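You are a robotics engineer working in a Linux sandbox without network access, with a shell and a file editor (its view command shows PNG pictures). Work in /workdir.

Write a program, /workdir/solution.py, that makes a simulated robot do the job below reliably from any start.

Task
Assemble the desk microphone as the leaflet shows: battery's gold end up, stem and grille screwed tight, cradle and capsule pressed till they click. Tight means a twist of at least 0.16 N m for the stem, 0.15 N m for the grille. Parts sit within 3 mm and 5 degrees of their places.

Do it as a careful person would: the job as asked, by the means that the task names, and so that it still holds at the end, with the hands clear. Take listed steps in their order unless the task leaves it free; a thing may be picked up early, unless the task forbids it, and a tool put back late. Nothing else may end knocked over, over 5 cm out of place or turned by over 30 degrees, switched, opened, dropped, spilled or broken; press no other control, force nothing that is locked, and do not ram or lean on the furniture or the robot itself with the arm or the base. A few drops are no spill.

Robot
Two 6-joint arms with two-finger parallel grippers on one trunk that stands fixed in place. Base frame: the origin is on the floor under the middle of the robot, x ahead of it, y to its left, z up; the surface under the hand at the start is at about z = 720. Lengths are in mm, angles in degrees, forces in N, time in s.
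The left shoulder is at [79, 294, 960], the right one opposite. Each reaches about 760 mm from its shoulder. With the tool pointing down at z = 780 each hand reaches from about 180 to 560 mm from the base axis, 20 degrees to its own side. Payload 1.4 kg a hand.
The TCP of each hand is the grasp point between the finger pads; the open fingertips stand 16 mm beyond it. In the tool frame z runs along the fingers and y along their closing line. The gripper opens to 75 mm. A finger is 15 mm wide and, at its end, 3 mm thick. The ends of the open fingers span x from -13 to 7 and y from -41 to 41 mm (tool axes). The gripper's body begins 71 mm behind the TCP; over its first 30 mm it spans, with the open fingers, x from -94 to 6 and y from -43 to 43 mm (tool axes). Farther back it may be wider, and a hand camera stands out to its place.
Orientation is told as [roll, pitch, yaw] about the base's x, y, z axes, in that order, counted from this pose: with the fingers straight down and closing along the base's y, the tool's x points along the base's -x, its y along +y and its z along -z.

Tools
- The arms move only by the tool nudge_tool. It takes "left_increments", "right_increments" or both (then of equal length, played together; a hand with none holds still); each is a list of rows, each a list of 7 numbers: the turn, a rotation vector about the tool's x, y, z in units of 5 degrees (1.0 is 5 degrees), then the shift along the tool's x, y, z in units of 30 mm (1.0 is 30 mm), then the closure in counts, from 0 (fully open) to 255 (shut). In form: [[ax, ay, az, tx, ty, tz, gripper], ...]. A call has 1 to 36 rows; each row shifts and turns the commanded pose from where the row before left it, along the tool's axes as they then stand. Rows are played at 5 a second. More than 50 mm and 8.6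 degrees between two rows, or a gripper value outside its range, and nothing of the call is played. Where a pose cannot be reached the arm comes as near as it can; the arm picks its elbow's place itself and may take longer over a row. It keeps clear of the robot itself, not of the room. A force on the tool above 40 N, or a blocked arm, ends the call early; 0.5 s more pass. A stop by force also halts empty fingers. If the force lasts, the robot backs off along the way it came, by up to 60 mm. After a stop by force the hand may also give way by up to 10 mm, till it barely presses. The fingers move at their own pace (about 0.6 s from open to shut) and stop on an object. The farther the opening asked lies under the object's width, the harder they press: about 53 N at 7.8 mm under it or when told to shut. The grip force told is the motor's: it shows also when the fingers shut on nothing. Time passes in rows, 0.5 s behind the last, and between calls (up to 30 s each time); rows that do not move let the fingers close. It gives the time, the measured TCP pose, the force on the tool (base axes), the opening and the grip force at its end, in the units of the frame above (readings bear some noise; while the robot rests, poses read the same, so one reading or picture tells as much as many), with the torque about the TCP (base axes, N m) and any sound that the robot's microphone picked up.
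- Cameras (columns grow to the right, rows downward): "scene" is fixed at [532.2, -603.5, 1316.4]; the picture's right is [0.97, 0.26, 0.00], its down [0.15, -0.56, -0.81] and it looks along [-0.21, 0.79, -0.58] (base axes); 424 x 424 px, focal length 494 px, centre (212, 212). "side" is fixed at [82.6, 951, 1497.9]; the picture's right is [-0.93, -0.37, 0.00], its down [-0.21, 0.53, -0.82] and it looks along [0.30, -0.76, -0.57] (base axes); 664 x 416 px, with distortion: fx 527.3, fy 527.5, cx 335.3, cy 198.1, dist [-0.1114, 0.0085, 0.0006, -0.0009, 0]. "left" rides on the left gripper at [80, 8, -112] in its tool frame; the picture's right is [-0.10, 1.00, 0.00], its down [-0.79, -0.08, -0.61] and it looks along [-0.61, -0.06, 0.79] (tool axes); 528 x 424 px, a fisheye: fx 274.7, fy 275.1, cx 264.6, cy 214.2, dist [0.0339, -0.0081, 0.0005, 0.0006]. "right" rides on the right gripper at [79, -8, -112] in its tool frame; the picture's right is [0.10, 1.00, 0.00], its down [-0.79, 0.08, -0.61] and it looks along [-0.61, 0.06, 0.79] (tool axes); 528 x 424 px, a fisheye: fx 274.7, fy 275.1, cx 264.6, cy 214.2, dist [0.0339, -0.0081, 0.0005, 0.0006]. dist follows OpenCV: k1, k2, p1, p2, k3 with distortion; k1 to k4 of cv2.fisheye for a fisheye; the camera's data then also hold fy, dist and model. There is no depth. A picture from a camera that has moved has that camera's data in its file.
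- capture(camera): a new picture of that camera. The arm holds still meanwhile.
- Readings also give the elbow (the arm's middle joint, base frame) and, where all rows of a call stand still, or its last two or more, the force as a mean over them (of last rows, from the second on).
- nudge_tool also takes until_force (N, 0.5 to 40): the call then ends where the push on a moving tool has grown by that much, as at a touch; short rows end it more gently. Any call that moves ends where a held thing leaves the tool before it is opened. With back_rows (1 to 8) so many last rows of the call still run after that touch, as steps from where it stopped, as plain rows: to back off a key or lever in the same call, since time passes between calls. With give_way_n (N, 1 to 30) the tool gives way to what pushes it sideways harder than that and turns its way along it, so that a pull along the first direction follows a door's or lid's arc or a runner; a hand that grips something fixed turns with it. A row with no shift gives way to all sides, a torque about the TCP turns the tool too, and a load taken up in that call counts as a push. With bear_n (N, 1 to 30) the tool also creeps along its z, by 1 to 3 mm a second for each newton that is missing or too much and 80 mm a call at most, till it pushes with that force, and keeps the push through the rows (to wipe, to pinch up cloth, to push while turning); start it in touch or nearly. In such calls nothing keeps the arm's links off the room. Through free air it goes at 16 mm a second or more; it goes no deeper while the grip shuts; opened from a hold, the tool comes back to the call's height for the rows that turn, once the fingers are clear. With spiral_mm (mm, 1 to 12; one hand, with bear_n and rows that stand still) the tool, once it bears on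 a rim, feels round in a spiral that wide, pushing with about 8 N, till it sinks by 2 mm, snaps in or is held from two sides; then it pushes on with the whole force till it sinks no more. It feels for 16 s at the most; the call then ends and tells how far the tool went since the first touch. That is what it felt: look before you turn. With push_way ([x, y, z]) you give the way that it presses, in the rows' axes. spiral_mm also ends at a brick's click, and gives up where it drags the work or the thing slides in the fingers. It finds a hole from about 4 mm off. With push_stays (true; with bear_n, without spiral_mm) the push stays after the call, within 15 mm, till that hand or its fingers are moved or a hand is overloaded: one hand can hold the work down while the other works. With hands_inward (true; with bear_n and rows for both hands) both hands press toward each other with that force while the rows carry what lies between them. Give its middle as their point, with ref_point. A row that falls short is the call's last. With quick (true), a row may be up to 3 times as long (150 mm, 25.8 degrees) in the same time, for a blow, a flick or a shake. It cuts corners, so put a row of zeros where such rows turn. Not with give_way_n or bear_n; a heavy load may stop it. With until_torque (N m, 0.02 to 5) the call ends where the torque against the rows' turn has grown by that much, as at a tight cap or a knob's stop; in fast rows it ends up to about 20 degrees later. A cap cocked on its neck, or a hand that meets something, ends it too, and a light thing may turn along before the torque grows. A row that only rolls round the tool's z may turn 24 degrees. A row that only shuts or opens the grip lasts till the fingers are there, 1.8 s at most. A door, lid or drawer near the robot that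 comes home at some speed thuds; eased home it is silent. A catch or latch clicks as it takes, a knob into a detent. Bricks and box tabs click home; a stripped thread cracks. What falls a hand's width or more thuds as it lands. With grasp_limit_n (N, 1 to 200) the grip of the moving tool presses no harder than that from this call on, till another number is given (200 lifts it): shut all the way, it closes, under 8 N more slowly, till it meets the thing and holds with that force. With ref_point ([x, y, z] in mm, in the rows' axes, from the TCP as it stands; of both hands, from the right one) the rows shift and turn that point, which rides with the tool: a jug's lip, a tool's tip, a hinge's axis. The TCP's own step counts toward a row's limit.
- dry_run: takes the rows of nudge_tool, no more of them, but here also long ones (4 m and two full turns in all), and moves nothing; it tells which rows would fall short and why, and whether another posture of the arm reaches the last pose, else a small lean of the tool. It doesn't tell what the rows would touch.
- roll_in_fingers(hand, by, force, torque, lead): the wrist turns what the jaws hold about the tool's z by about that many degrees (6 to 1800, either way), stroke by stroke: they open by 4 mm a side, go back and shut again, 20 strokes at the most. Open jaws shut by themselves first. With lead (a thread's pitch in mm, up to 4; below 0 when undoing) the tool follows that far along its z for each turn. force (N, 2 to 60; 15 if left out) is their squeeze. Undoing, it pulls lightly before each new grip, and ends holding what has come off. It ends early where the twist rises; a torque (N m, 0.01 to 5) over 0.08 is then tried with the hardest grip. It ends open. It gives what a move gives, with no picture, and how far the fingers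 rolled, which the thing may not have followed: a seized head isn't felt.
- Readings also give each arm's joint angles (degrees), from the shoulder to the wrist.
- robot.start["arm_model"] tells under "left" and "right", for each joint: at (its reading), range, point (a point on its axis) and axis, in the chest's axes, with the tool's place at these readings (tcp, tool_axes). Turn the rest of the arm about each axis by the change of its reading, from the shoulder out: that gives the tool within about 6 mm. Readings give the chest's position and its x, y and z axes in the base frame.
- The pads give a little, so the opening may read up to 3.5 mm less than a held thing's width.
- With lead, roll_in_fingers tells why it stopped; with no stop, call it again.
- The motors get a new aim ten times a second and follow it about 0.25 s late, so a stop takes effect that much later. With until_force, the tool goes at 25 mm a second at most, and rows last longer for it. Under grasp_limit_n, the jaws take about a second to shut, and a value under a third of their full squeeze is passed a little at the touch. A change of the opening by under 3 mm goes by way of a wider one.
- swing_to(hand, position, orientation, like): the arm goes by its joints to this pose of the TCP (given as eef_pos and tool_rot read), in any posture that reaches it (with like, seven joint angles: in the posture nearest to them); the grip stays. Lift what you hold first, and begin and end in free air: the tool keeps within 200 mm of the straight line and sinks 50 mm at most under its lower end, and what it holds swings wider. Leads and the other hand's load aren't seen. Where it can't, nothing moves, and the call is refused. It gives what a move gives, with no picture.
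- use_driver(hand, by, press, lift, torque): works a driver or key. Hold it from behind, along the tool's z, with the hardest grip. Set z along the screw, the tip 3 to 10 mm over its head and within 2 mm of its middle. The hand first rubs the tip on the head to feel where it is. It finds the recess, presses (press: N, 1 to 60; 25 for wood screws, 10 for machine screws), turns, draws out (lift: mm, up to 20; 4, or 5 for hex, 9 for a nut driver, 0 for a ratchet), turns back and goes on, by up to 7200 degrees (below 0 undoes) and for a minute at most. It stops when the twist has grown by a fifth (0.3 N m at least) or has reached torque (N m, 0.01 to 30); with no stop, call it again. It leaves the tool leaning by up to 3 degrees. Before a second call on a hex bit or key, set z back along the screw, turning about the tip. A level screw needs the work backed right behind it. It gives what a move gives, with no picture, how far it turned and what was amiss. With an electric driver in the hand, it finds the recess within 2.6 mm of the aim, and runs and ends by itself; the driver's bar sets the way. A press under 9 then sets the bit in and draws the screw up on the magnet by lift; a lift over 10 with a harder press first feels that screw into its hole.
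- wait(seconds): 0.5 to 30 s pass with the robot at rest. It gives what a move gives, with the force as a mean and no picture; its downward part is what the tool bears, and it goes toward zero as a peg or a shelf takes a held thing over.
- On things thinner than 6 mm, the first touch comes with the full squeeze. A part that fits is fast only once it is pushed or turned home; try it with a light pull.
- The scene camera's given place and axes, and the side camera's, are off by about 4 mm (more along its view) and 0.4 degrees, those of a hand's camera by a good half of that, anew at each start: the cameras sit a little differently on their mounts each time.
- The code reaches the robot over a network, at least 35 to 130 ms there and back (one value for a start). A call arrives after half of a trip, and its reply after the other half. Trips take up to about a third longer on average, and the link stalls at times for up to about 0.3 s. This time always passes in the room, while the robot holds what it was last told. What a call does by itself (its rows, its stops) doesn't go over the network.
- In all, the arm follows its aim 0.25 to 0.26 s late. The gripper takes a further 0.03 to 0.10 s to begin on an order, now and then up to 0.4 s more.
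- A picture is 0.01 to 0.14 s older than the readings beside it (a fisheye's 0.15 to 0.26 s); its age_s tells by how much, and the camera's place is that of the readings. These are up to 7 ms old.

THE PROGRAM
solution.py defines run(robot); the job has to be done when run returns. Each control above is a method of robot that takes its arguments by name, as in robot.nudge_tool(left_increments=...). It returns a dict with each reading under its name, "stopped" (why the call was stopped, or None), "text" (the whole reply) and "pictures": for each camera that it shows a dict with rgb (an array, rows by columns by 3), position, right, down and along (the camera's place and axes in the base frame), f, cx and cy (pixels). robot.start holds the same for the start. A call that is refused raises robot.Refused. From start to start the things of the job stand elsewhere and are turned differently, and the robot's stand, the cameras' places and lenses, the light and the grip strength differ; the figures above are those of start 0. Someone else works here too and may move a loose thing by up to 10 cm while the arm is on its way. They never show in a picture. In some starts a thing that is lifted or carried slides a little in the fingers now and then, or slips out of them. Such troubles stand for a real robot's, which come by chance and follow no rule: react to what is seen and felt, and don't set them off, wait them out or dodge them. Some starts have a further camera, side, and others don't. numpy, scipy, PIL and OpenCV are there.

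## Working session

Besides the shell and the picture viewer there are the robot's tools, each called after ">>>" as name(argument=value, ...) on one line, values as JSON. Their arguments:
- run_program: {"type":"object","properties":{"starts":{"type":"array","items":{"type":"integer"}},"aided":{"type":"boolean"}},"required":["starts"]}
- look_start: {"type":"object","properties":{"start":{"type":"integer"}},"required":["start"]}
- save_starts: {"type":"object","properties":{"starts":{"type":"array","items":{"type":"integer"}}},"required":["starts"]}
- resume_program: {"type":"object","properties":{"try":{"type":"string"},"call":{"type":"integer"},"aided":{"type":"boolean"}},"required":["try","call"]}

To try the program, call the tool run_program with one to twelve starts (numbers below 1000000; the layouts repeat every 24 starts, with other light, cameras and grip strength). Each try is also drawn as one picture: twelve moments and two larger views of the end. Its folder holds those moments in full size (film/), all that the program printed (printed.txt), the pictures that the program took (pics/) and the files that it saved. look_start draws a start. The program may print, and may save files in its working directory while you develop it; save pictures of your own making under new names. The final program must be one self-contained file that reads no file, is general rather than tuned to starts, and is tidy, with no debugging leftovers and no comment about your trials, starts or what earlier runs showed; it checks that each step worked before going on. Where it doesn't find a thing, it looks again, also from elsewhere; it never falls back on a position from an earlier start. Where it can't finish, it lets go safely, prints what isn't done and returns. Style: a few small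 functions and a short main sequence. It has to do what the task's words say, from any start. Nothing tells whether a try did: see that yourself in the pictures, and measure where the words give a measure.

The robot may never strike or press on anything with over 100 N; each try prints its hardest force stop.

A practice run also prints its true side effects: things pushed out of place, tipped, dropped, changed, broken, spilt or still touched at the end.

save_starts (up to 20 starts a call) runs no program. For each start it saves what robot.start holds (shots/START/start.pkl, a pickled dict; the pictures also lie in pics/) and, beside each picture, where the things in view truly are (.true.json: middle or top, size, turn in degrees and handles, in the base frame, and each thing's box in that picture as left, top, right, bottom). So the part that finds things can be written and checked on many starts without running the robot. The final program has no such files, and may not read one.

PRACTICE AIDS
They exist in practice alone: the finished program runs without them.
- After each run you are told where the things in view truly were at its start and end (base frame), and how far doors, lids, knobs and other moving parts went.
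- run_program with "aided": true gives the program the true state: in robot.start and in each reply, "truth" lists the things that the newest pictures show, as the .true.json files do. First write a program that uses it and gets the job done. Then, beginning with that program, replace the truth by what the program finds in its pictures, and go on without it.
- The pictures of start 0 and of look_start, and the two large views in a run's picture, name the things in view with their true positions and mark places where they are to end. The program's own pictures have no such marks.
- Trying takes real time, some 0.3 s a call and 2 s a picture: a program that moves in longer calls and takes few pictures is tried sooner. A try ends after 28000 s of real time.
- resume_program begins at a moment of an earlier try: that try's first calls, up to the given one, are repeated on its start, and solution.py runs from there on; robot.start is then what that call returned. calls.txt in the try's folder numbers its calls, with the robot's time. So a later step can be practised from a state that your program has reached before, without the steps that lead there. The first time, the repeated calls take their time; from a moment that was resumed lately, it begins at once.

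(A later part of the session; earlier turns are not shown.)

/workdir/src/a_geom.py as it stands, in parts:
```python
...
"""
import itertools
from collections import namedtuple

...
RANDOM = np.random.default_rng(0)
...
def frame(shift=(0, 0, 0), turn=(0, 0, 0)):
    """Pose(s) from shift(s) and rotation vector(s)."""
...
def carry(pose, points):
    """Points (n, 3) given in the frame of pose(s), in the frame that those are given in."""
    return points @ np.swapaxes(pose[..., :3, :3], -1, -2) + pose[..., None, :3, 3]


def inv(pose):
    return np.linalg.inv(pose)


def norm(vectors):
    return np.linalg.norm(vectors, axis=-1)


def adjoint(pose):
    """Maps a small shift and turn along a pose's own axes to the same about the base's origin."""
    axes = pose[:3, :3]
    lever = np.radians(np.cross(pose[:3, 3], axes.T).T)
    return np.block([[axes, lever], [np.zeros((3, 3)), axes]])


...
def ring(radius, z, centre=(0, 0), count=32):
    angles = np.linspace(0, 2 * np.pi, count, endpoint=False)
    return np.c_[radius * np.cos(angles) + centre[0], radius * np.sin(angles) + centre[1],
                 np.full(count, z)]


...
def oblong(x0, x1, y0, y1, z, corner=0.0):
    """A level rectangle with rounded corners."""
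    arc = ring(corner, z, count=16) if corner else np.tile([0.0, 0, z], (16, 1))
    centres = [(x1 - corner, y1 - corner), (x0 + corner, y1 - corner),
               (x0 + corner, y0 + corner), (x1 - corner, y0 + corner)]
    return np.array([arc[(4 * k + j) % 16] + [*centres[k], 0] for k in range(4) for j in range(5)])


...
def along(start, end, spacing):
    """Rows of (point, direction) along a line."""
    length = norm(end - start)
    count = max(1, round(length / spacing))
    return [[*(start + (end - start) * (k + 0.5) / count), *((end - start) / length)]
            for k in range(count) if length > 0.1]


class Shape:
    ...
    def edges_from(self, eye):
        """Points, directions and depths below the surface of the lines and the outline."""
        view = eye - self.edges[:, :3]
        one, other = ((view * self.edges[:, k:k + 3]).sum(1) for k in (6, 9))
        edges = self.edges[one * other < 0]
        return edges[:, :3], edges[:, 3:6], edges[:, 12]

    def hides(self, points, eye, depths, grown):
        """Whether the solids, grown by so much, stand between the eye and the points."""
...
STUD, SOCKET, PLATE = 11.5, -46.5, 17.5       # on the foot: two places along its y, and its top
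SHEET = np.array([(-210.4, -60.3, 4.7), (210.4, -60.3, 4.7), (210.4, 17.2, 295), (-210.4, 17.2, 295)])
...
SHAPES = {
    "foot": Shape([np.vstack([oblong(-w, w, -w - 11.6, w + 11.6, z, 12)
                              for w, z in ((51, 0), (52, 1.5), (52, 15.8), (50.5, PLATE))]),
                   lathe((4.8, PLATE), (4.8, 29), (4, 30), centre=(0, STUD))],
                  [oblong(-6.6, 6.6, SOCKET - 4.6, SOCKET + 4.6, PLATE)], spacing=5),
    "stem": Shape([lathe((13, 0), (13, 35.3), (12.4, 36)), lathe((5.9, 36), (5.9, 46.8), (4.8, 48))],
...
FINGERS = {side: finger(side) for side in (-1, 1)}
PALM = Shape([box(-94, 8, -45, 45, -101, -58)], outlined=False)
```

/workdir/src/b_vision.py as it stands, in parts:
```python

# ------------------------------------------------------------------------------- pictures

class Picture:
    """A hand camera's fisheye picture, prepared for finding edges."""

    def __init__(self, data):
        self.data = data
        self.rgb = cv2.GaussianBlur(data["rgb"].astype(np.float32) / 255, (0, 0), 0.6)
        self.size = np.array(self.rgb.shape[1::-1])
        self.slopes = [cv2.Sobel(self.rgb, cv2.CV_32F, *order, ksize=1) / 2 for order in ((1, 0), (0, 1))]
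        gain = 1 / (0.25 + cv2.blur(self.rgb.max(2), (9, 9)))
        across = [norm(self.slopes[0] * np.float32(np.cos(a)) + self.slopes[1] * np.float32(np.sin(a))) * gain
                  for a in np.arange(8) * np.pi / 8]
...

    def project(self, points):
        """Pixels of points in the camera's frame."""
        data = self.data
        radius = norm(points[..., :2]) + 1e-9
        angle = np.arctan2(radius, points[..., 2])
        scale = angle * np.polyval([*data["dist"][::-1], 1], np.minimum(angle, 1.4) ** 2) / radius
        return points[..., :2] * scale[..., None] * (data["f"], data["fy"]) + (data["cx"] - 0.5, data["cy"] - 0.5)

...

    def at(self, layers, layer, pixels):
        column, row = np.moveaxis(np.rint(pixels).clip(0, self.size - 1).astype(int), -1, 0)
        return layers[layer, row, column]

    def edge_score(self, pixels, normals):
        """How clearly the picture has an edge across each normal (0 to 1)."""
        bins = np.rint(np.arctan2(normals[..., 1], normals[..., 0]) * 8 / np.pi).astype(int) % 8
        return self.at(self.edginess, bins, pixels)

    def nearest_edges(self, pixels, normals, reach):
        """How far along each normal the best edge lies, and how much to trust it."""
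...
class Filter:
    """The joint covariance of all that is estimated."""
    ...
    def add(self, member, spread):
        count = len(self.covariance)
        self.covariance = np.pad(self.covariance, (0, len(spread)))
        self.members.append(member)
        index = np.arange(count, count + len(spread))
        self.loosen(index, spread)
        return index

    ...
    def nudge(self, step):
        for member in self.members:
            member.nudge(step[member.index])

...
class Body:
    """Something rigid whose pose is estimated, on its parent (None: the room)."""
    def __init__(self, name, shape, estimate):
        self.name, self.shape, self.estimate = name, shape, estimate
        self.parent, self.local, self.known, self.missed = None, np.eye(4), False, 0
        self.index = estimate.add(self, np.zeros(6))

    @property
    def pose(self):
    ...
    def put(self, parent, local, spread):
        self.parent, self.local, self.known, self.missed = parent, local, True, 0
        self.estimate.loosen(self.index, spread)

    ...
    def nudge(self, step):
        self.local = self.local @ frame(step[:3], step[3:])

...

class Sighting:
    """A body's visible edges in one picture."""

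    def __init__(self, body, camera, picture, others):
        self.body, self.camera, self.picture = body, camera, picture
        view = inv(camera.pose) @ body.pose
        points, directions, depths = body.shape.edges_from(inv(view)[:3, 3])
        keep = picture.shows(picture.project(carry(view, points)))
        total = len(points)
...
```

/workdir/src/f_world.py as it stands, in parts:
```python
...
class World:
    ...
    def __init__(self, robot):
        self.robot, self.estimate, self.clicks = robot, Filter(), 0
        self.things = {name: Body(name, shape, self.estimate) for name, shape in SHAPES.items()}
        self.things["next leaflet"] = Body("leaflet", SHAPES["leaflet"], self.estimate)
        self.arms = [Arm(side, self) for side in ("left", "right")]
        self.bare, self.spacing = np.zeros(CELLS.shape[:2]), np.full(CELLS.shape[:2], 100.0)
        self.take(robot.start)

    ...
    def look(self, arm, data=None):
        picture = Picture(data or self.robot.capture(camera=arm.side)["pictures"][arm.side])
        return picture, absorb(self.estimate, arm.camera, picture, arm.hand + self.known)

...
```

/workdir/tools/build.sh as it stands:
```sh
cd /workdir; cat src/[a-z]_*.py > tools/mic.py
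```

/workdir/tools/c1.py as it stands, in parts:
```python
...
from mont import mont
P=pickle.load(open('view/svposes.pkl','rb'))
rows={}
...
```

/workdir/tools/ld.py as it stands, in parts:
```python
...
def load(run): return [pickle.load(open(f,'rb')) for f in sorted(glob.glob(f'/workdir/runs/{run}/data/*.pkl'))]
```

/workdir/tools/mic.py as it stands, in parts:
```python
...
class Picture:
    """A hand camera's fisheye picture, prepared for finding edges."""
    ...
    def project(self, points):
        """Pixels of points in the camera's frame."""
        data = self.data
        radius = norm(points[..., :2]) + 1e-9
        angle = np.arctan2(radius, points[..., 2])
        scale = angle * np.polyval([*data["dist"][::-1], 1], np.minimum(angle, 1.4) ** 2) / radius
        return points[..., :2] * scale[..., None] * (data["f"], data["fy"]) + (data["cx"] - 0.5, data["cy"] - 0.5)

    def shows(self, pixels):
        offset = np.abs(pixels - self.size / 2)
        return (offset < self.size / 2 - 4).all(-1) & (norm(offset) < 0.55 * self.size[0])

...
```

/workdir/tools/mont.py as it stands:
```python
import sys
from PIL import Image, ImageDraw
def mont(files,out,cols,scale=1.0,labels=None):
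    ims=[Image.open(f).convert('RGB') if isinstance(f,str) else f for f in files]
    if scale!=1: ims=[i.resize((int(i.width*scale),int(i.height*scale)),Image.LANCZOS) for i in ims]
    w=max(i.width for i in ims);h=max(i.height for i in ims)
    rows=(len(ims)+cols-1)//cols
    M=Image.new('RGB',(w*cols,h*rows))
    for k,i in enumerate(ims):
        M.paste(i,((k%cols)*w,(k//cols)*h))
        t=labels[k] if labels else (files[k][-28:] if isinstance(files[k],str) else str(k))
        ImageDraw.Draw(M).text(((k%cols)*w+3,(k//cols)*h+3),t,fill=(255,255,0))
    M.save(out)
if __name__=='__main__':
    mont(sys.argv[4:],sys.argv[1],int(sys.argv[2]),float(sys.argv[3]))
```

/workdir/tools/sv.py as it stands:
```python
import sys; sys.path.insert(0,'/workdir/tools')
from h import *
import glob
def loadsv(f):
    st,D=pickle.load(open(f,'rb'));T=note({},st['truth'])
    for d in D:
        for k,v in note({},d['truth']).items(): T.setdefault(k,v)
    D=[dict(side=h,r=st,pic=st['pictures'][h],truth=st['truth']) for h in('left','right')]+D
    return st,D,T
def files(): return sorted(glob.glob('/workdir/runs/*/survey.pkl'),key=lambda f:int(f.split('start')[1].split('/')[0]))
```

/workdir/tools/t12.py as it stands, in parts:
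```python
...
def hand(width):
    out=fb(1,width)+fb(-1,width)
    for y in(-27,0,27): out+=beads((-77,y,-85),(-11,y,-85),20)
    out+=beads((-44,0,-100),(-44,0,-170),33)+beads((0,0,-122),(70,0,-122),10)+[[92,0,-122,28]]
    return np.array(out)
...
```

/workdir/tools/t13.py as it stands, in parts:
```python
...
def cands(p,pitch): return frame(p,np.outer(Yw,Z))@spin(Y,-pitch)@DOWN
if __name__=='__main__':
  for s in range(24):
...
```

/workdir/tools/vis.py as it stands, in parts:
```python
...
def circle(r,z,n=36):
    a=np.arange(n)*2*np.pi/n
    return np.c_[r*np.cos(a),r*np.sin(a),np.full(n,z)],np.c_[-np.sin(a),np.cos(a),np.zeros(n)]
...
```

View /workdir/view/a.png

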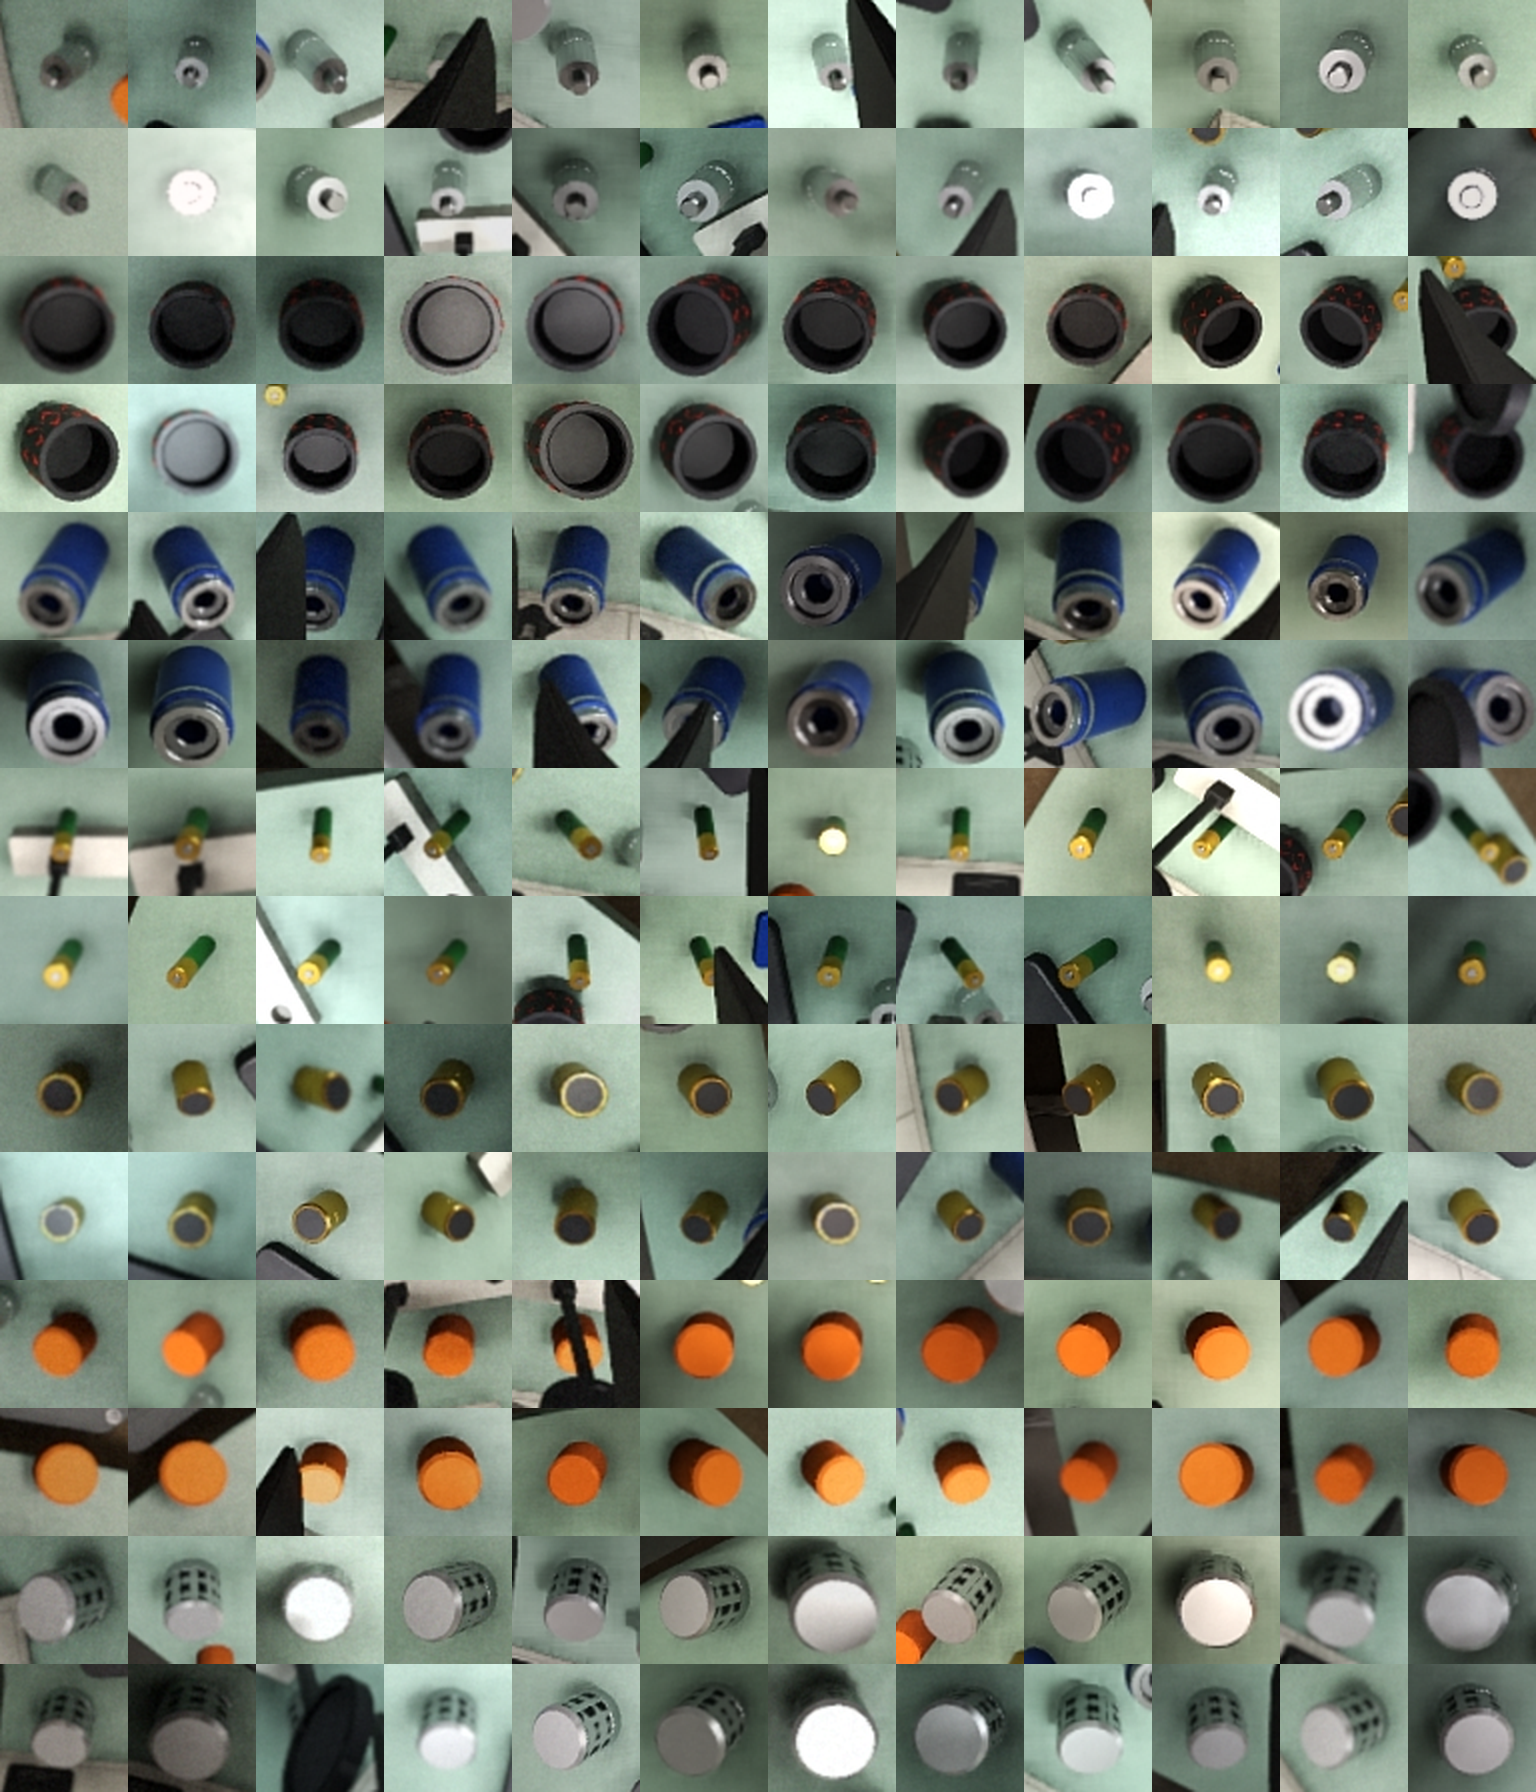

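```bash
cd /workdir; cat > tools/c2.py <<'E'
import sys; sys.path.insert(0,'/workdir/tools')
from sv import *
P=pickle.load(open('view/svposes.pkl','rb'))
def side(r,*zs): 
    p=np.vstack([ring(r,z,count=12) for z in zs]); return p,p*(1,1,0)/r
def top(z,*rs):
    p=np.vstack([ring(r,z,count=8) for r in rs]); return p,p*0+Z
def flat(p): return p,p*0+Z
ZN={('stem','top'):top(36,9.5),('stem','side'):side(13,10,20,28),('cradle','top'):top(41,8,16,24),('cradle','side'):side(26.7,20,33),
('body','side'):side(20.9,10,25,40),('body','top'):top(71,16),('body','hole'):top(64,3),('battery','side'):side(6.9,8,17,26),('battery','gold'):side(6.9,39,44),('battery','top'):top(48.7,4.5),
('capsule','side'):side(12.9,8,16,24),('capsule','top'):top(32,3,7),('sleeve','side'):side(17.4,8,20),('sleeve','top'):top(32,5,11),('grille','top'):top(47,6,14),('grille','side'):side(22,10,20,30),
('foot','top'):flat(np.vstack([ring(25,17.5,count=8),ring(42,17.5,count=8)+(0,5,0)])),('holder','top'):flat(np.array([(x,y,16.2) for x in(-80,-45,-25,20,32) for y in(-11,11)])),
('leaflet','top'):flat(np.array([SHEET[0]+a*(SHEET[1]-SHEET[0])+b*(SHEET[3]-SHEET[0]) for a in np.linspace(.03,.97,8) for b in (.03,.1,.3)])),
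('stem','table'):top(0,22),('capsule','table'):top(0,22),('grille','table'):top(0,32),('foot','table'):flat(oblong(-62,62,-74,74,0,20))}
out={k:[] for k in ZN};tabs=[]
for f,PP in zip(files(),P):
    st,D,T=loadsv(f)
    for d,(cam,th,hands) in zip(D,PP):
        pic=Picture(d['pic']); L=np.log(pic.rgb+0.04)
        g=L[...,1]-(L[...,0]+L[...,2])/2; m=(g>0.07)&(pic.rgb[...,1]>0.15)
        t=np.median(L[m],0) if m.sum()>2000 else None
        tabs.append([m.mean(),*(np.exp(t)-.04 if t is not None else [0,0,0])])
        if t is None: continue
        for (n,z),(p,nn) in ZN.items():
            if n in th and th[n][1]:
                pose=th[n][0]; eye=(inv(pose)@cam)[:3,3]; v=eye-p; w=(v*nn).sum(1)/norm(v)
                u=pic.project(carry(inv(cam)@pose,p)); ok=(w>0.25)&pic.shows(u)
                for o,(op,_) in list(th.items())+[(s,(h,0)) for s,h in zip((FINGERS[-1],FINGERS[1],PALM),hands)]:
                    if o==n and z!='table': continue
                    sh=SHAPES[o.replace('next ','')] if isinstance(o,str) else o
                    ok&=~sh.hides(carry(inv(op)@pose,p),(inv(op)@cam)[:3,3],np.ones(len(p)),3.)
                if ok.sum()>=2:
                    c=L[u[ok,1].round().astype(int),u[ok,0].round().astype(int)]-t
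                    out[n,z].append(np.c_[c[:,1],c[:,0]-c[:,1],c[:,2]-c[:,1],np.full(ok.sum(),t[1]-t[0]),np.full(ok.sum(),t[1]-t[2])])
np.set_printoptions(precision=2)
for k,v in out.items():
    a=np.vstack(v); print('%-22s'%(k,),len(v),*[np.percentile(a[:,i],[3,16,50,84,97]) for i in range(3)])
tabs=np.array(tabs);print(np.percentile(tabs,[0,3,16,50,84,97,100],axis=0))
ok=tabs[:,1]>0;print(np.percentile(np.log((tabs[ok][:,[2,2]]+.04)/(tabs[ok][:,[1,3]]+.04)),[0,3,16,50,84,97,100],axis=0))
pickle.dump(out,open('view/zones.pkl','wb'))
E
python3 tools/c2.py
```

```text
('stem', 'top')        100 [-0.73 -0.47 -0.15  0.22  0.48] [0.05 0.09 0.12 0.14 0.17] [0.01 0.03 0.07 0.09 0.12]
('stem', 'side')       99 [-0.8  -0.52 -0.3  -0.09  0.1 ] [-0.07 -0.05 -0.03  0.01  0.05] [-0.03 -0.02 -0.    0.02  0.04]
('cradle', 'top')      104 [-2.75 -2.55 -1.38 -0.72 -0.33] [0.02 0.08 0.13 0.16 0.2 ] [0.03 0.07 0.1  0.14 0.18]
('cradle', 'side')     87 [-2.01 -1.87 -1.67 -1.35 -0.9 ] [0.08 0.23 0.43 0.62 0.77] [-0.07 -0.03  0.    0.04  0.07]
('body', 'side')       101 [-1.88 -1.64 -1.38 -1.05 -0.71] [-0.48 -0.39 -0.26 -0.16 -0.09] [0.24 0.43 0.66 0.85 0.9 ]
('body', 'top')        100 [-1.02 -0.8  -0.38  0.02  0.44] [0.02 0.09 0.13 0.16 0.18] [-0.01  0.03  0.06  0.1   0.14]
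('body', 'hole')       92 [-2.83 -2.66 -2.39 -1.49 -0.55] [-0.18 -0.05  0.07  0.14  0.19] [0.05 0.2  0.47 0.7  0.88]
('battery', 'side')    99 [-1.48 -1.23 -0.93 -0.6  -0.24] [-0.81 -0.66 -0.46 -0.22 -0.09] [-0.66 -0.55 -0.4  -0.19 -0.07]
('battery', 'gold')    89 [-1.02 -0.72 -0.49 -0.24  0.02] [0.08 0.13 0.2  0.26 0.32] [-1.12 -0.99 -0.74 -0.4  -0.16]
('battery', 'top')     91 [-0.9  -0.65 -0.26  0.09  0.41] [0.12 0.18 0.28 0.35 0.39] [-0.83 -0.7  -0.5  -0.22  0.  ]
('capsule', 'side')    100 [-1.36 -1.   -0.72 -0.47 -0.16] [0.08 0.13 0.21 0.25 0.27] [-0.98 -0.9  -0.72 -0.42 -0.23]
('capsule', 'top')     99 [-1.41 -1.24 -1.05 -0.76 -0.36] [0.09 0.12 0.15 0.18 0.23] [-0.06  0.03  0.1   0.14  0.16]
('sleeve', 'side')     86 [-1.91 -1.63 -1.2  -0.88 -0.6 ] [0.42 0.66 0.86 0.92 0.96] [-0.88 -0.8  -0.65 -0.41 -0.19]
('sleeve', 'top')      90 [-0.74 -0.5  -0.25 -0.01  0.17] [0.26 0.48 0.72 0.86 0.91] [-1.   -0.97 -0.9  -0.62 -0.27]
('grille', 'top')      90 [-0.49 -0.27 -0.04  0.24  0.42] [0.1  0.12 0.14 0.15 0.17] [0.05 0.07 0.09 0.1  0.14]
('grille', 'side')     90 [-1.27 -0.95 -0.59 -0.35 -0.12] [-0.09 -0.05 -0.01  0.02  0.05] [-0.05 -0.02  0.    0.03  0.05]
('foot', 'top')        131 [-1.2  -1.04 -0.88 -0.62 -0.31] [0.1  0.12 0.14 0.16 0.17] [0.09 0.11 0.14 0.16 0.18]
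('holder', 'top')      131 [0.   0.17 0.3  0.42 0.57] [0.06 0.11 0.13 0.16 0.19] [0.02 0.04 0.07 0.11 0.15]
('leaflet', 'top')     132 [-1.59 -0.39  0.07  0.28  0.43] [0.1  0.12 0.14 0.16 0.18] [-0.01  0.01  0.04  0.06  0.1 ]
('stem', 'table')      109 [-0.49 -0.19 -0.01  0.16  0.36] [-0.05 -0.03 -0.01  0.01  0.06] [-0.04 -0.02  0.    0.02  0.05]
('capsule', 'table')   105 [-0.6  -0.26 -0.06  0.09  0.35] [-0.06 -0.04 -0.02  0.01  0.02] [-0.04 -0.03 -0.    0.01  0.04]
('grille', 'table')    102 [-0.89 -0.47 -0.16  0.01  0.15] [-0.06 -0.04 -0.03 -0.    0.02] [-0.06 -0.04 -0.01  0.01  0.04]
('foot', 'table')      137 [-0.47 -0.19  0.01  0.16  0.32] [-0.06 -0.03 -0.01  0.01  0.03] [-0.04 -0.02  0.    0.02  0.04]
[[0.04 0.37 0.41 0.3 ]
 [0.08 0.4  0.48 0.43]
 [0.17 0.49 0.57 0.5 ]
 [0.24 0.57 0.65 0.58]
 [0.3  0.66 0.74 0.67]
 [0.36 0.75 0.83 0.74]
 [0.41 0.8  0.89 0.85]]
[[-0.11  0.03]
 [ 0.05  0.06]
 [ 0.09  0.08]
 [ 0.12  0.1 ]
 [ 0.15  0.14]
 [ 0.2   0.17]
 [ 0.21  0.29]]
```

```bash
cd /workdir; cat > tools/c3.py <<'E'
import sys; sys.path.insert(0,'/workdir/tools')
from sv import *
from mont import mont
P=pickle.load(open('view/svposes.pkl','rb'))
R=[]
for i,(f,PP) in enumerate(zip(files(),P)):
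    st,D,T=loadsv(f)
    for j,(d,(cam,th,hands)) in enumerate(zip(D,PP)):
        pic=Picture(d['pic']); L=np.log(cv2.GaussianBlur(pic.rgb,(0,0),1.5)+0.04)
        g=L[...,1]-(L[...,0]+L[...,2])/2; m=(g>0.05)&(g<.3)&(pic.rgb[...,1]>0.15)&(abs(L[...,0]-L[...,2])<.3)
        t=np.median(L[m],0)
        R.append((t[1]-(t[0]+t[2])/2,t[0]-t[2],m.mean(),i,j,d['pic']['rgb'],m))
R.sort(key=lambda r:r[0]); S=R[:7]+R[-1:]
R.sort(key=lambda r:r[1]); S+=R[:1]+R[-3:]
ims=[];lab=[]
for r in S:
    ims+=[Image.fromarray(r[5]),Image.fromarray((r[6]*255).astype(np.uint8))];lab+=['%.2f %.2f %.2f %d %d'%r[:5],'']
mont(ims,'view/a.png',6,.6,lab)
E
python3 tools/c3.py
```

```text
(no output)
```

View /workdir/view/a.png

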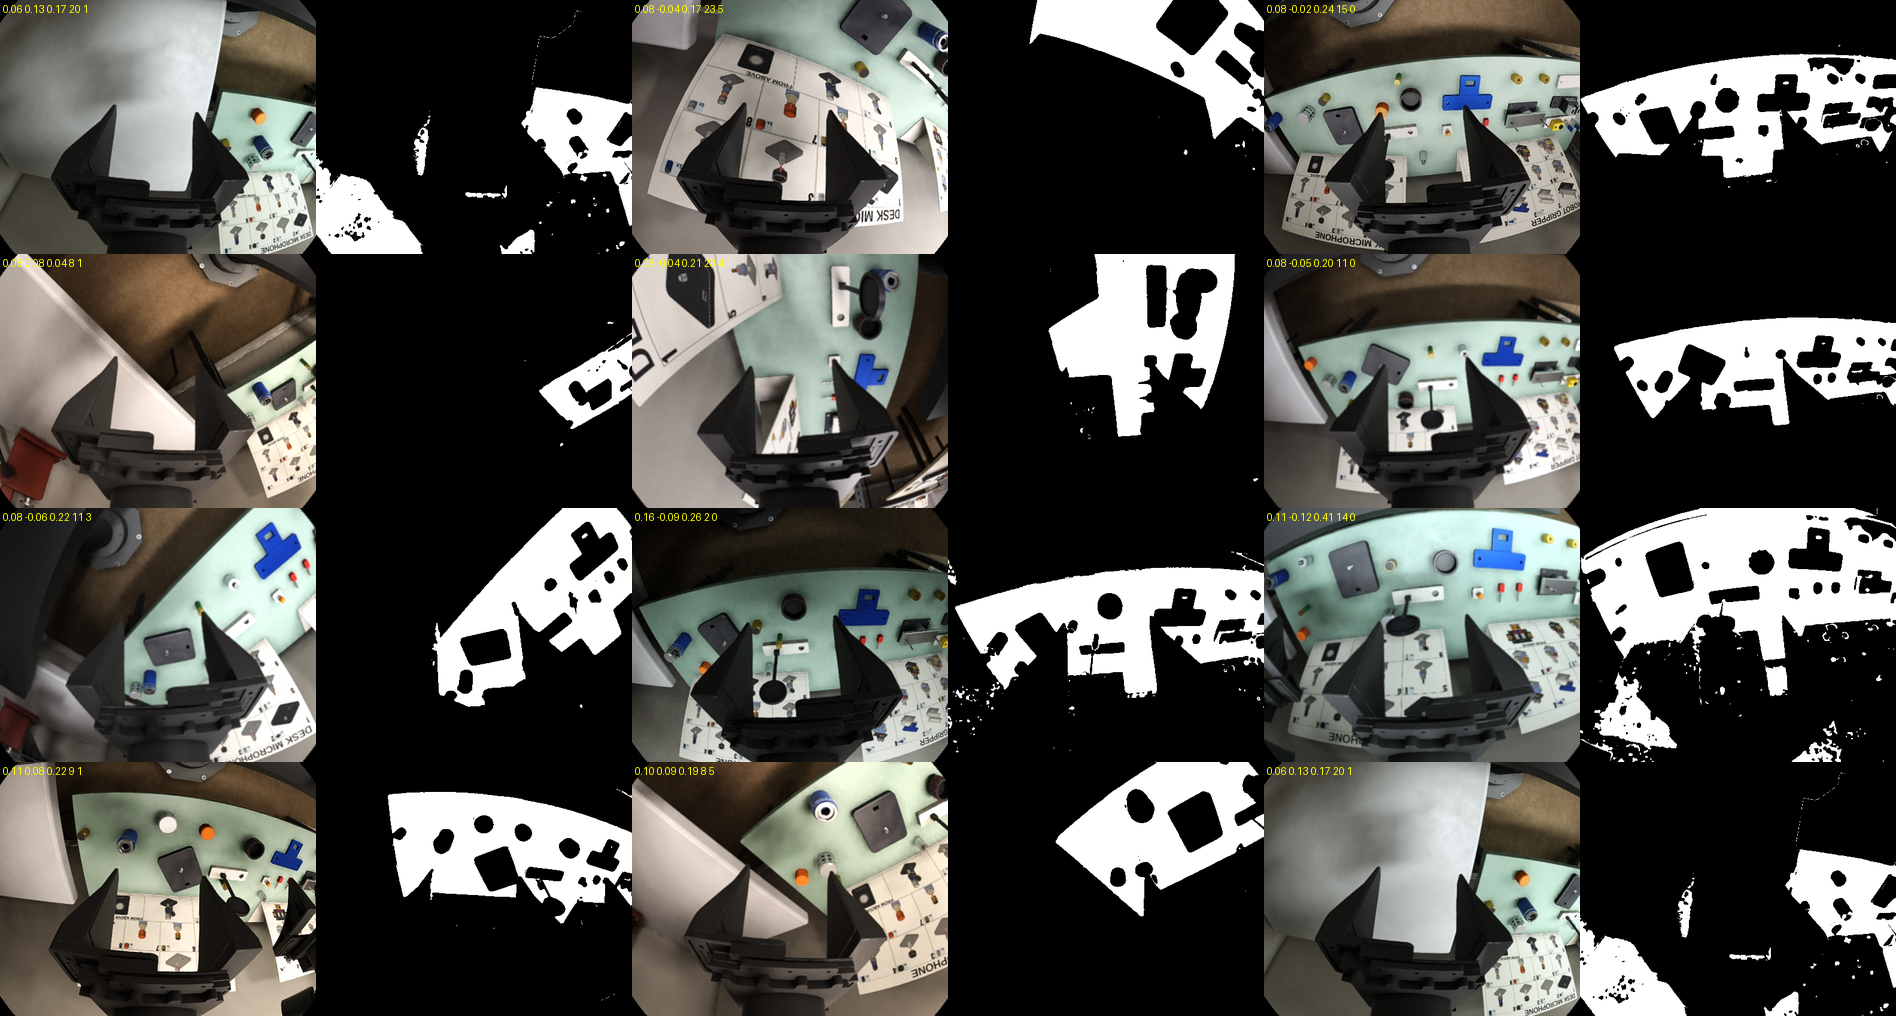

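```bash
cd /workdir; cp -r src src_old2; python3 - <<'E'
import re
s=open('src/b_vision.py').read()
s=s.replace('''    def project(self, points):''','''    @functools.cached_property
    def materials(self):
        """How well each pixel's colour, beside the green table's, fits each material (0 to 1)."""
        red, green, blue = np.moveaxis(np.log(self.rgb + 0.04), -1, 0)
        colours = np.dstack([green, red - green, blue - green])
        plain = colours[(green > -1.7) & (abs(colours[..., 1:]) < 0.35).all(-1)]
        greenness = -plain[:, 1:].mean(1)
        colours -= np.median(plain[greenness > np.percentile(greenness, 95) - 0.04], axis=0)
        return {name: 1 / (1 + (norm((colours - row[:3]) / row[3:]) / 2.5) ** 4) for name, row in MATERIALS.items()}

    def project(self, points):''')
s=s.replace('''    def at(self, layers, layer, pixels):
        column, row = np.moveaxis(np.rint(pixels).clip(0, self.size - 1).astype(int), -1, 0)
        return layers[layer, row, column]
''','''    def index(self, pixels):
        return tuple(np.moveaxis(np.rint(pixels).clip(0, self.size - 1).astype(int), -1, 0)[::-1])
''')
s=s.replace("return self.at(self.edginess, bins, pixels)","return self.edginess[(bins, *self.index(pixels))]")
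s=s.replace('''# ------------------------------------------------------------------------------- pictures
''','''# ------------------------------------------------------------------------------- pictures

MATERIALS = {                                 # logs of brightness, redness and blueness; their spreads
    "table": (-0.15, -0.01, 0, 0.5, 0.035, 0.03), "mirror": (-0.5, -0.02, 0, 0.35, 0.04, 0.03),
    "steel": (-0.1, 0.13, 0.075, 0.45, 0.03, 0.035), "white": (0.25, 0.13, 0.06, 0.25, 0.04, 0.04),
    "dark": (-1.3, 0.14, 0.11, 0.7, 0.04, 0.04), "black": (-2.3, 0.13, 0.1, 0.4, 0.1, 0.07),
    "cord": (-1.7, 0.4, 0.02, 0.4, 0.2, 0.05), "blue": (-1.4, -0.27, 0.62, 0.45, 0.14, 0.2),
    "green": (-0.9, -0.45, -0.38, 0.4, 0.18, 0.15), "gold": (-0.5, 0.22, -0.62, 0.5, 0.08, 0.22),
    "orange": (-0.6, 0.72, -0.72, 0.7, 0.17, 0.22),
}

''')
old=s[s.index("class Sighting:"):]
new='''def hidden(body, points, camera, others, depths=1.5):
    """Which points of a body are hidden from the camera by the others."""
    result, depths = np.zeros(len(points), bool), np.broadcast_to(depths, len(points))
    for other in others:
        there, left = inv(other.pose), ~result
        grown = 2.0 if other.name == "hand" and body.name != "hand" else -0.6
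        result[left] = other.shape.hides(carry(there @ body.pose, points[left]), (there @ camera.pose)[:3, 3],
                                         depths[left], grown)
    return result


class Sighting:
    """A body's visible edges in one picture."""

    def __init__(self, body, camera, picture, others):
        self.body, self.camera, self.picture = body, camera, picture
        view = inv(camera.pose) @ body.pose
        points, directions, depths = body.shape.edges_from(inv(view)[:3, 3])
        keep = picture.shows(picture.project(carry(view, points)))
        keep[keep] = ~hidden(body, points[keep], camera, others, depths[keep])
        self.points, self.directions = points[keep], directions[keep]
        self.share, self.score, self.seen = keep.sum() / max(len(keep), 1), 0.0, False

    def linearise(self):
        """Pixels, edge normals, the pixels' change with the body's pose, and that pose's change
        with each estimated value."""
        view, project = inv(self.camera.pose) @ self.body.pose, self.picture.project
        pixels = project(carry(view, self.points))
        ahead = project(carry(view, self.points + 0.1 * self.directions)) - pixels
        normals = ahead[:, ::-1] * (1, -1) / (norm(ahead)[:, None] + 1e-12)
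        steps = 0.01 * np.eye(6)
        change = (project(carry(view @ frame(steps[:, :3], steps[:, 3:]), self.points)) - pixels) / 0.01
        motion = adjoint(inv(self.body.pose)) @ (self.body.motion() - self.camera.motion())
        return pixels, normals, change, motion

    def search(self, spread=None):
        """Finds the step to the best fitting pose, within a spread or what the estimate allows."""
        pixels, normals, change, motion = self.linearise()
        values, vectors = np.linalg.eigh(motion @ self.body.estimate.covariance @ motion.T)
        root = vectors * np.sqrt(values.clip(0)) if spread is None else np.diag(spread)
        change = np.tensordot(root.T, change, 1)
        blur = np.sqrt((change ** 2).sum((0, 2)).mean())
        best = np.zeros(6)
        for width, count in ((1.6, int(np.clip(40 * blur ** 2, 100, 5000))), (3 / max(blur, 3), 300), (1 / max(blur, 2), 200)):
            tries = best + np.vstack([np.zeros(6), RANDOM.normal(0, width, (count, 6))])
            scores = self.picture.edge_score(pixels + np.tensordot(tries, change, 1), normals).mean(1)
            winner = np.argmax(scores - 0.003 * (tries ** 2).sum(1))
            best = tries[winner]
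        self.step, self.score = root @ best, scores[winner]

    def equations(self, reach, step=np.zeros(6)):
        """Six weighted equations on the estimated values, from the edges near the body's."""
        pixels, normals, change, motion = self.linearise()
        slopes = (change * normals).sum(-1).T
        offsets, trust = self.picture.nearest_edges(pixels + np.tensordot(step, change, 1), normals, reach)
        self.quality = np.mean(trust.clip(0, 0.3) / 0.3 * (abs(offsets) < 0.8))
        weights = trust / (1 + (3 * offsets / reach) ** 2) ** 2
        weights = np.sqrt(weights / (1 + weights.sum() / 30)) / 0.35
        basis, triangle = np.linalg.qr(slopes * weights[:, None])
        return triangle @ motion, basis.T @ (weights * (offsets + slopes @ step))


def absorb(estimate, camera, picture, bodies, others, spread=None):
    """Corrects the estimate by these bodies in a picture. Returns the sightings of those in view."""
    prior, moved, sightings = estimate.covariance.copy(), 0, {}
    for body in bodies:
        sighting = Sighting(body, camera, picture, [other for other in others if not other.name == body.name == "hand"])
        if len(sighting.points) < 14:
            continue
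        sightings[body] = sighting
        sighting.search(spread)
        rows, misses = sighting.equations(2, sighting.step)
        sighting.seen = sighting.score > 0.2 and sighting.quality > 0.3
        if sighting.seen:
            gain = estimate.gain(rows)
            estimate.nudge(gain @ misses)
            estimate.covariance -= gain @ rows @ estimate.covariance
            moved = moved + gain @ misses
    seen = [sighting for sighting in sightings.values() if sighting.seen]
    if seen:
        estimate.covariance = prior
        for reach in (2.5, 2, 1.5, 1.5):
            rows, misses = map(np.concatenate, zip(*(sighting.equations(reach) for sighting in seen)))
            gain = estimate.gain(rows)
            step = gain @ (misses + rows @ moved) - moved
            estimate.nudge(step)
            moved = moved + step
        posterior = prior - gain @ rows @ prior
        estimate.covariance = (posterior + posterior.T) / 2
    return sightings
'''
s=s.replace(old,new)
open('src/b_vision.py','w').write(s)
s=open('src/a_geom.py').read()
s=s.replace("import itertools\n","import functools\nimport itertools\n")
open('src/a_geom.py','w').write(s)
E
cat > src/e_find.py <<'E'


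# -------------------------------------------------------------------------------- finding

def patch(materials, points):
    """Points that show one of these materials, with the way that they face."""
    points = np.array(points, float)
    return materials.split(), points, np.broadcast_to(Z, points.shape)


def cap(materials, z, *radii):
    return patch(materials, np.vstack([ring(radius, z, count=12) for radius in radii]))


def wall(materials, radius, *heights):
    points = np.vstack([ring(radius, z, count=8) for z in heights])
    return materials.split(), points, points * (1, 1, 0) / radius


def on_sheet(across, up):
    return [SHEET[0] + a * (SHEET[1] - SHEET[0]) + u * (SHEET[3] - SHEET[0]) for a in across for u in up]


PATCHES = {
    "foot": [patch("dark", np.vstack([oblong(-46, 46, -58, 58, PLATE, 12), ring(28, PLATE, count=12)])),
             patch("table", [row[:3] for ends in itertools.pairwise(oblong(-62, 62, -74, 74, 9)[[0, 5, 10, 15, 0]])
                             for row in along(*ends, 25)]),
             patch("black", oblong(-3, 3, SOCKET - 1.5, SOCKET + 1.5, PLATE)[::5])],
    "holder": [patch("white", [(x, y, 16.2) for x in (-80, -50, -35, -20, 20, 32) for y in (-12, 12)]),
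               patch("table", [(x, y, 8) for x in (-95, -55, -25, 5, 47) for y in (-27, 27)] + [(-95, 0, 8), (47, 0, 8)]),
               patch("dark black", carry(frame((0, 0, 150), (90, 0, 0)), ring(12, 0, count=8)))],
    "leaflet": [patch("white steel", on_sheet(np.linspace(0.02, 0.98, 16), [0.02])),
                patch("table", [(x, -68, 0) for x in np.linspace(-200, 200, 16)]),
                patch("white steel", on_sheet([0.02, 0.98], [0.02, 0.05, 0.08, 0.11])),
                patch("table", on_sheet([-0.02, 1.02], [0, 0.02, 0.04, 0.06]))],
    "body": [wall("blue", 20.9, 10, 25, 40), cap("steel", 71, 16), cap("table blue", 71, 26)],
    "cradle": [cap("dark", 41, 10, 23), wall("cord black", 26.7, 20, 33), cap("table cord", 41, 32)],
    "grille": [cap("steel", 47, 7, 16), wall("mirror", 22, 12, 30), cap("table mirror", 47, 27)],
    "sleeve": [cap("orange", 32, 6, 13), wall("orange", 17.4, 8, 20), cap("table orange", 32, 22)],
    "capsule": [cap("dark", 32, 3, 7), wall("gold", 12.9, 8, 20), cap("table gold", 32, 17)],
    "battery": [cap("gold", 48.7, 4.5), wall("green", 6.9, 8, 17, 26), cap("table gold green", 48.7, 11)],
    "stem": [cap("steel", 36, 9.5), wall("mirror", 13, 10, 22), cap("table mirror", 36, 17)],
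}
LEEWAY = np.array([1.5, 1.5, 2.5, 1, 1, 1.5])  # how far a find by colours may be from the edges' fit


def likeness(body, poses, camera, picture, others=()):
    """How well the picture's colours fit the body at these poses (0 to 1)."""
    views, shares = inv(camera.pose) @ poses, []
    for materials, points, normals in PATCHES[body.name]:
        pixels = picture.project(carry(views, points))
        rays = inv(views)[..., None, :3, 3] - points
        weights = ((rays * normals).sum(-1) / norm(rays)).clip(0) * picture.shows(pixels)
        weights *= ~hidden(body, points, camera, others)
        fits = np.max([picture.materials[name][picture.index(pixels)] for name in materials], axis=0)
        doubt = 0.05 * len(points)
        shares.append(((weights * fits).sum(-1) + 0.35 * doubt) / (weights.sum(-1) + doubt))
    return np.prod(shares, axis=0) ** (1 / len(shares))


def candidates(body, poses, camera, picture):
    """The few poses near these at which the colours fit best."""
    materials, points, _ = PATCHES[body.name][0]
    pixels = picture.project(carry(inv(camera.pose) @ poses, points[::3]))
    poses = poses[(picture.materials[materials[0]][picture.index(pixels)] * picture.shows(pixels)).mean(1) > 0.15]
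    scores = likeness(body, poses, camera, picture)
    for _ in range(4):
        if not len(scores) or scores.max() < 0.35:
            break
        pose = poses[scores.argmax()]
        scores[(norm(poses[:, :3, 3] - pose[:3, 3]) < 25) & (poses[:, :3, 0] @ pose[:3, 0] > 0.8)] = 0
        for width in (3, 1.5):
            tries = pose @ frame(*np.split(RANDOM.normal(0, width, (150, 6)) * body.freedom, 2, axis=1))
            pose = tries[likeness(body, tries, camera, picture).argsort()[-1]]
        yield pose


def rating(body, pose, camera, picture, others):
    """How well colours and edges fit the body near a pose, and where they do."""
    kept, body.local = body.local, pose
    sighting = Sighting(body, camera, picture, [body, *others])
    score = 0
    if len(sighting.points) >= 14:
        sighting.search(LEEWAY)
        body.local = pose @ frame(sighting.step[:3], sighting.step[3:])
        score = likeness(body, body.local, camera, picture, others)
    pose, body.local = body.local, kept
    return score, sighting.score, sighting.share, pose
E
python3 - <<'E'
s=open('/workdir/src/b_vision.py').read()
s=s.replace('''        self.index = estimate.add(self, np.zeros(6))
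''','''        self.index = estimate.add(self, np.zeros(6))
        self.freedom = np.array([1, 1, 0, 0, 0, name in ("foot", "holder", "leaflet")])
''')
open('/workdir/src/b_vision.py','w').write(s)
s=open('/workdir/src/f_world.py').read()
s=s.replace("absorb(self.estimate, arm.camera, picture, arm.hand + self.known)","absorb(self.estimate, arm.camera, picture, arm.hand[:2] + self.known, arm.hand + self.known)")
open('/workdir/src/f_world.py','w').write(s)
E
sh tools/build.sh
cat > tools/c4.py <<'E'
import sys; sys.path.insert(0,'/workdir/tools')
from sv import *
from multiprocessing import Pool
P=pickle.load(open('view/svposes.pkl','rb'))
def grid(step,yaws):
    g=np.mgrid[150:780:step,-430:430:step,720:721].reshape(3,-1).T
    return frame(g[:,None],np.multiply.outer(yaws,Z)).reshape(-1,4,4)
G1=grid(5,[0.]);G2=grid(10,np.arange(0,360,15.))
def job(i):
    st,D,T=loadsv(files()[i]);out=[]
    for j,(d,(cam,th,hands)) in enumerate(zip(D,P[i])):
        F=Filter();c=Body('camera',None,F);c.put(None,cam,[0]*6);pic=Picture(d['pic'])
        H=[]
        for s,h in zip((FINGERS[-1],FINGERS[1],PALM),hands):
            b=Body('hand',s,F);b.put(None,h,[0]*6);H.append(b)
        B={}
        for n,(p,_) in th.items():
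            m=n.replace('next ','');b=Body(m,SHAPES[m],F);b.put(None,p,[0]*6);B[n]=b
        if 'holder' in B: B['shield'].put(B['holder'],inv(B['holder'].pose)@B['shield'].pose,[0]*6)
        for n in PATCHES:
            if n=='leaflet' or n not in B: continue
            b=B[n];t0=time.time()
            oth=H+[B[m] for m in B if m in('foot','holder','leaflet','next leaflet','shield') and m!=n and (n not in('foot','holder')) ]
            share=Sighting(b,c,pic,H+list(B.values())).share
            res=[]
            for p in candidates(b,G2 if n in('foot','holder') else G1,c,pic):
                col,edge,sh,q=rating(b,p,c,pic,oth)
                e=inv(b.pose)@p
                good=norm(e[:2,3])<12 and (n not in('foot','holder') or e[0,0]>.9)
                res.append((good,col,edge,sh,norm(e[:2,3]),pic.project(carry(inv(cam)@q,np.array([[0,0,SHAPES[n].height*.7]])))[0]))
            out.append((i,j,n,share,res,time.time()-t0))
    return out
if __name__=='__main__':
    R=sum(Pool(2).map(job,range(24)),[]);pickle.dump(R,open('view/c4.pkl','wb'))
E
time OMP_NUM_THREADS=1 OPENBLAS_NUM_THREADS=1 python3 tools/c4.py
cat > tools/c5.py <<'E'
import sys; sys.path.insert(0,'/workdir/tools')
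from sv import *
import matplotlib; matplotlib.use('Agg'); import matplotlib.pyplot as plt
R=pickle.load(open('view/c4.pkl','rb'))
names=[n for n in PATCHES if n!='leaflet']
fig,ax=plt.subplots(3,3,figsize=(15,13))
for n,a in zip(names,ax.ravel()):
    r=[x for x in R if x[2]==n];miss=sum(x[3]>.8 and not any(c[0] for c in x[4]) for x in r)
    for good,col in((False,'r'),(True,'g')):
        c=np.array([c[1:5] for x in r for c in x[4] if c[0]==good]).reshape(-1,4)
        a.scatter(c[:,0],c[:,1],s=4+30*c[:,2]**3,c=np.where((c[:,3]<15)&(not good),'b',col) if len(c) else col,alpha=.6)
    a.set_title('%s vis %d miss %d t %.2f'%(n,sum(x[3]>.8 for x in r),miss,np.mean([x[5] for x in r])));a.set_xlim(.2,1);a.set_ylim(0,.9);a.grid()
plt.tight_layout();plt.savefig('view/a.png',dpi=90)
E
python3 tools/c5.py
```

```text
real	4m59.646s
user	8m57.372s
sys	0m43.475s
Traceback (most recent call last):
  File "/workdir/tools/c5.py", line 3, in <module>
    import matplotlib; matplotlib.use('Agg'); import matplotlib.pyplot as plt
    ^^^^^^^^^^^^^^^^^
ModuleNotFoundError: No module named 'matplotlib'
```

```bash
cd /workdir; cat > tools/c5.py <<'E'
import sys; sys.path.insert(0,'/workdir/tools')
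from sv import *
from mont import mont
R=pickle.load(open('view/c4.pkl','rb'))
names=[n for n in PATCHES if n!='leaflet']
ims=[];lab=[]
for n in names:
    im=np.full((400,400,3),40,np.uint8)
    for k in range(0,400,40): im[k]=im[:,k]=80
    r=[x for x in R if x[2]==n];miss=sum(x[3]>.8 and not any(c[0] for c in x[4]) for x in r)
    for x in r:
        for c in x[4]: cv2.circle(im,(int(c[1]*400),int(400-c[2]*400)),int(1+3*c[3]**3),(0,255,0) if c[0] else (90,150,255) if c[4]<15 else (255,60,60),1,cv2.LINE_AA)
    ims.append(Image.fromarray(im));lab.append('%s vis %d miss %d t %.2f'%(n,sum(x[3]>.8 for x in r),miss,np.mean([x[5] for x in r])))
mont(ims,'view/a.png',3,1.1,lab)
E
python3 tools/c5.py
```

```text
(no output)
```

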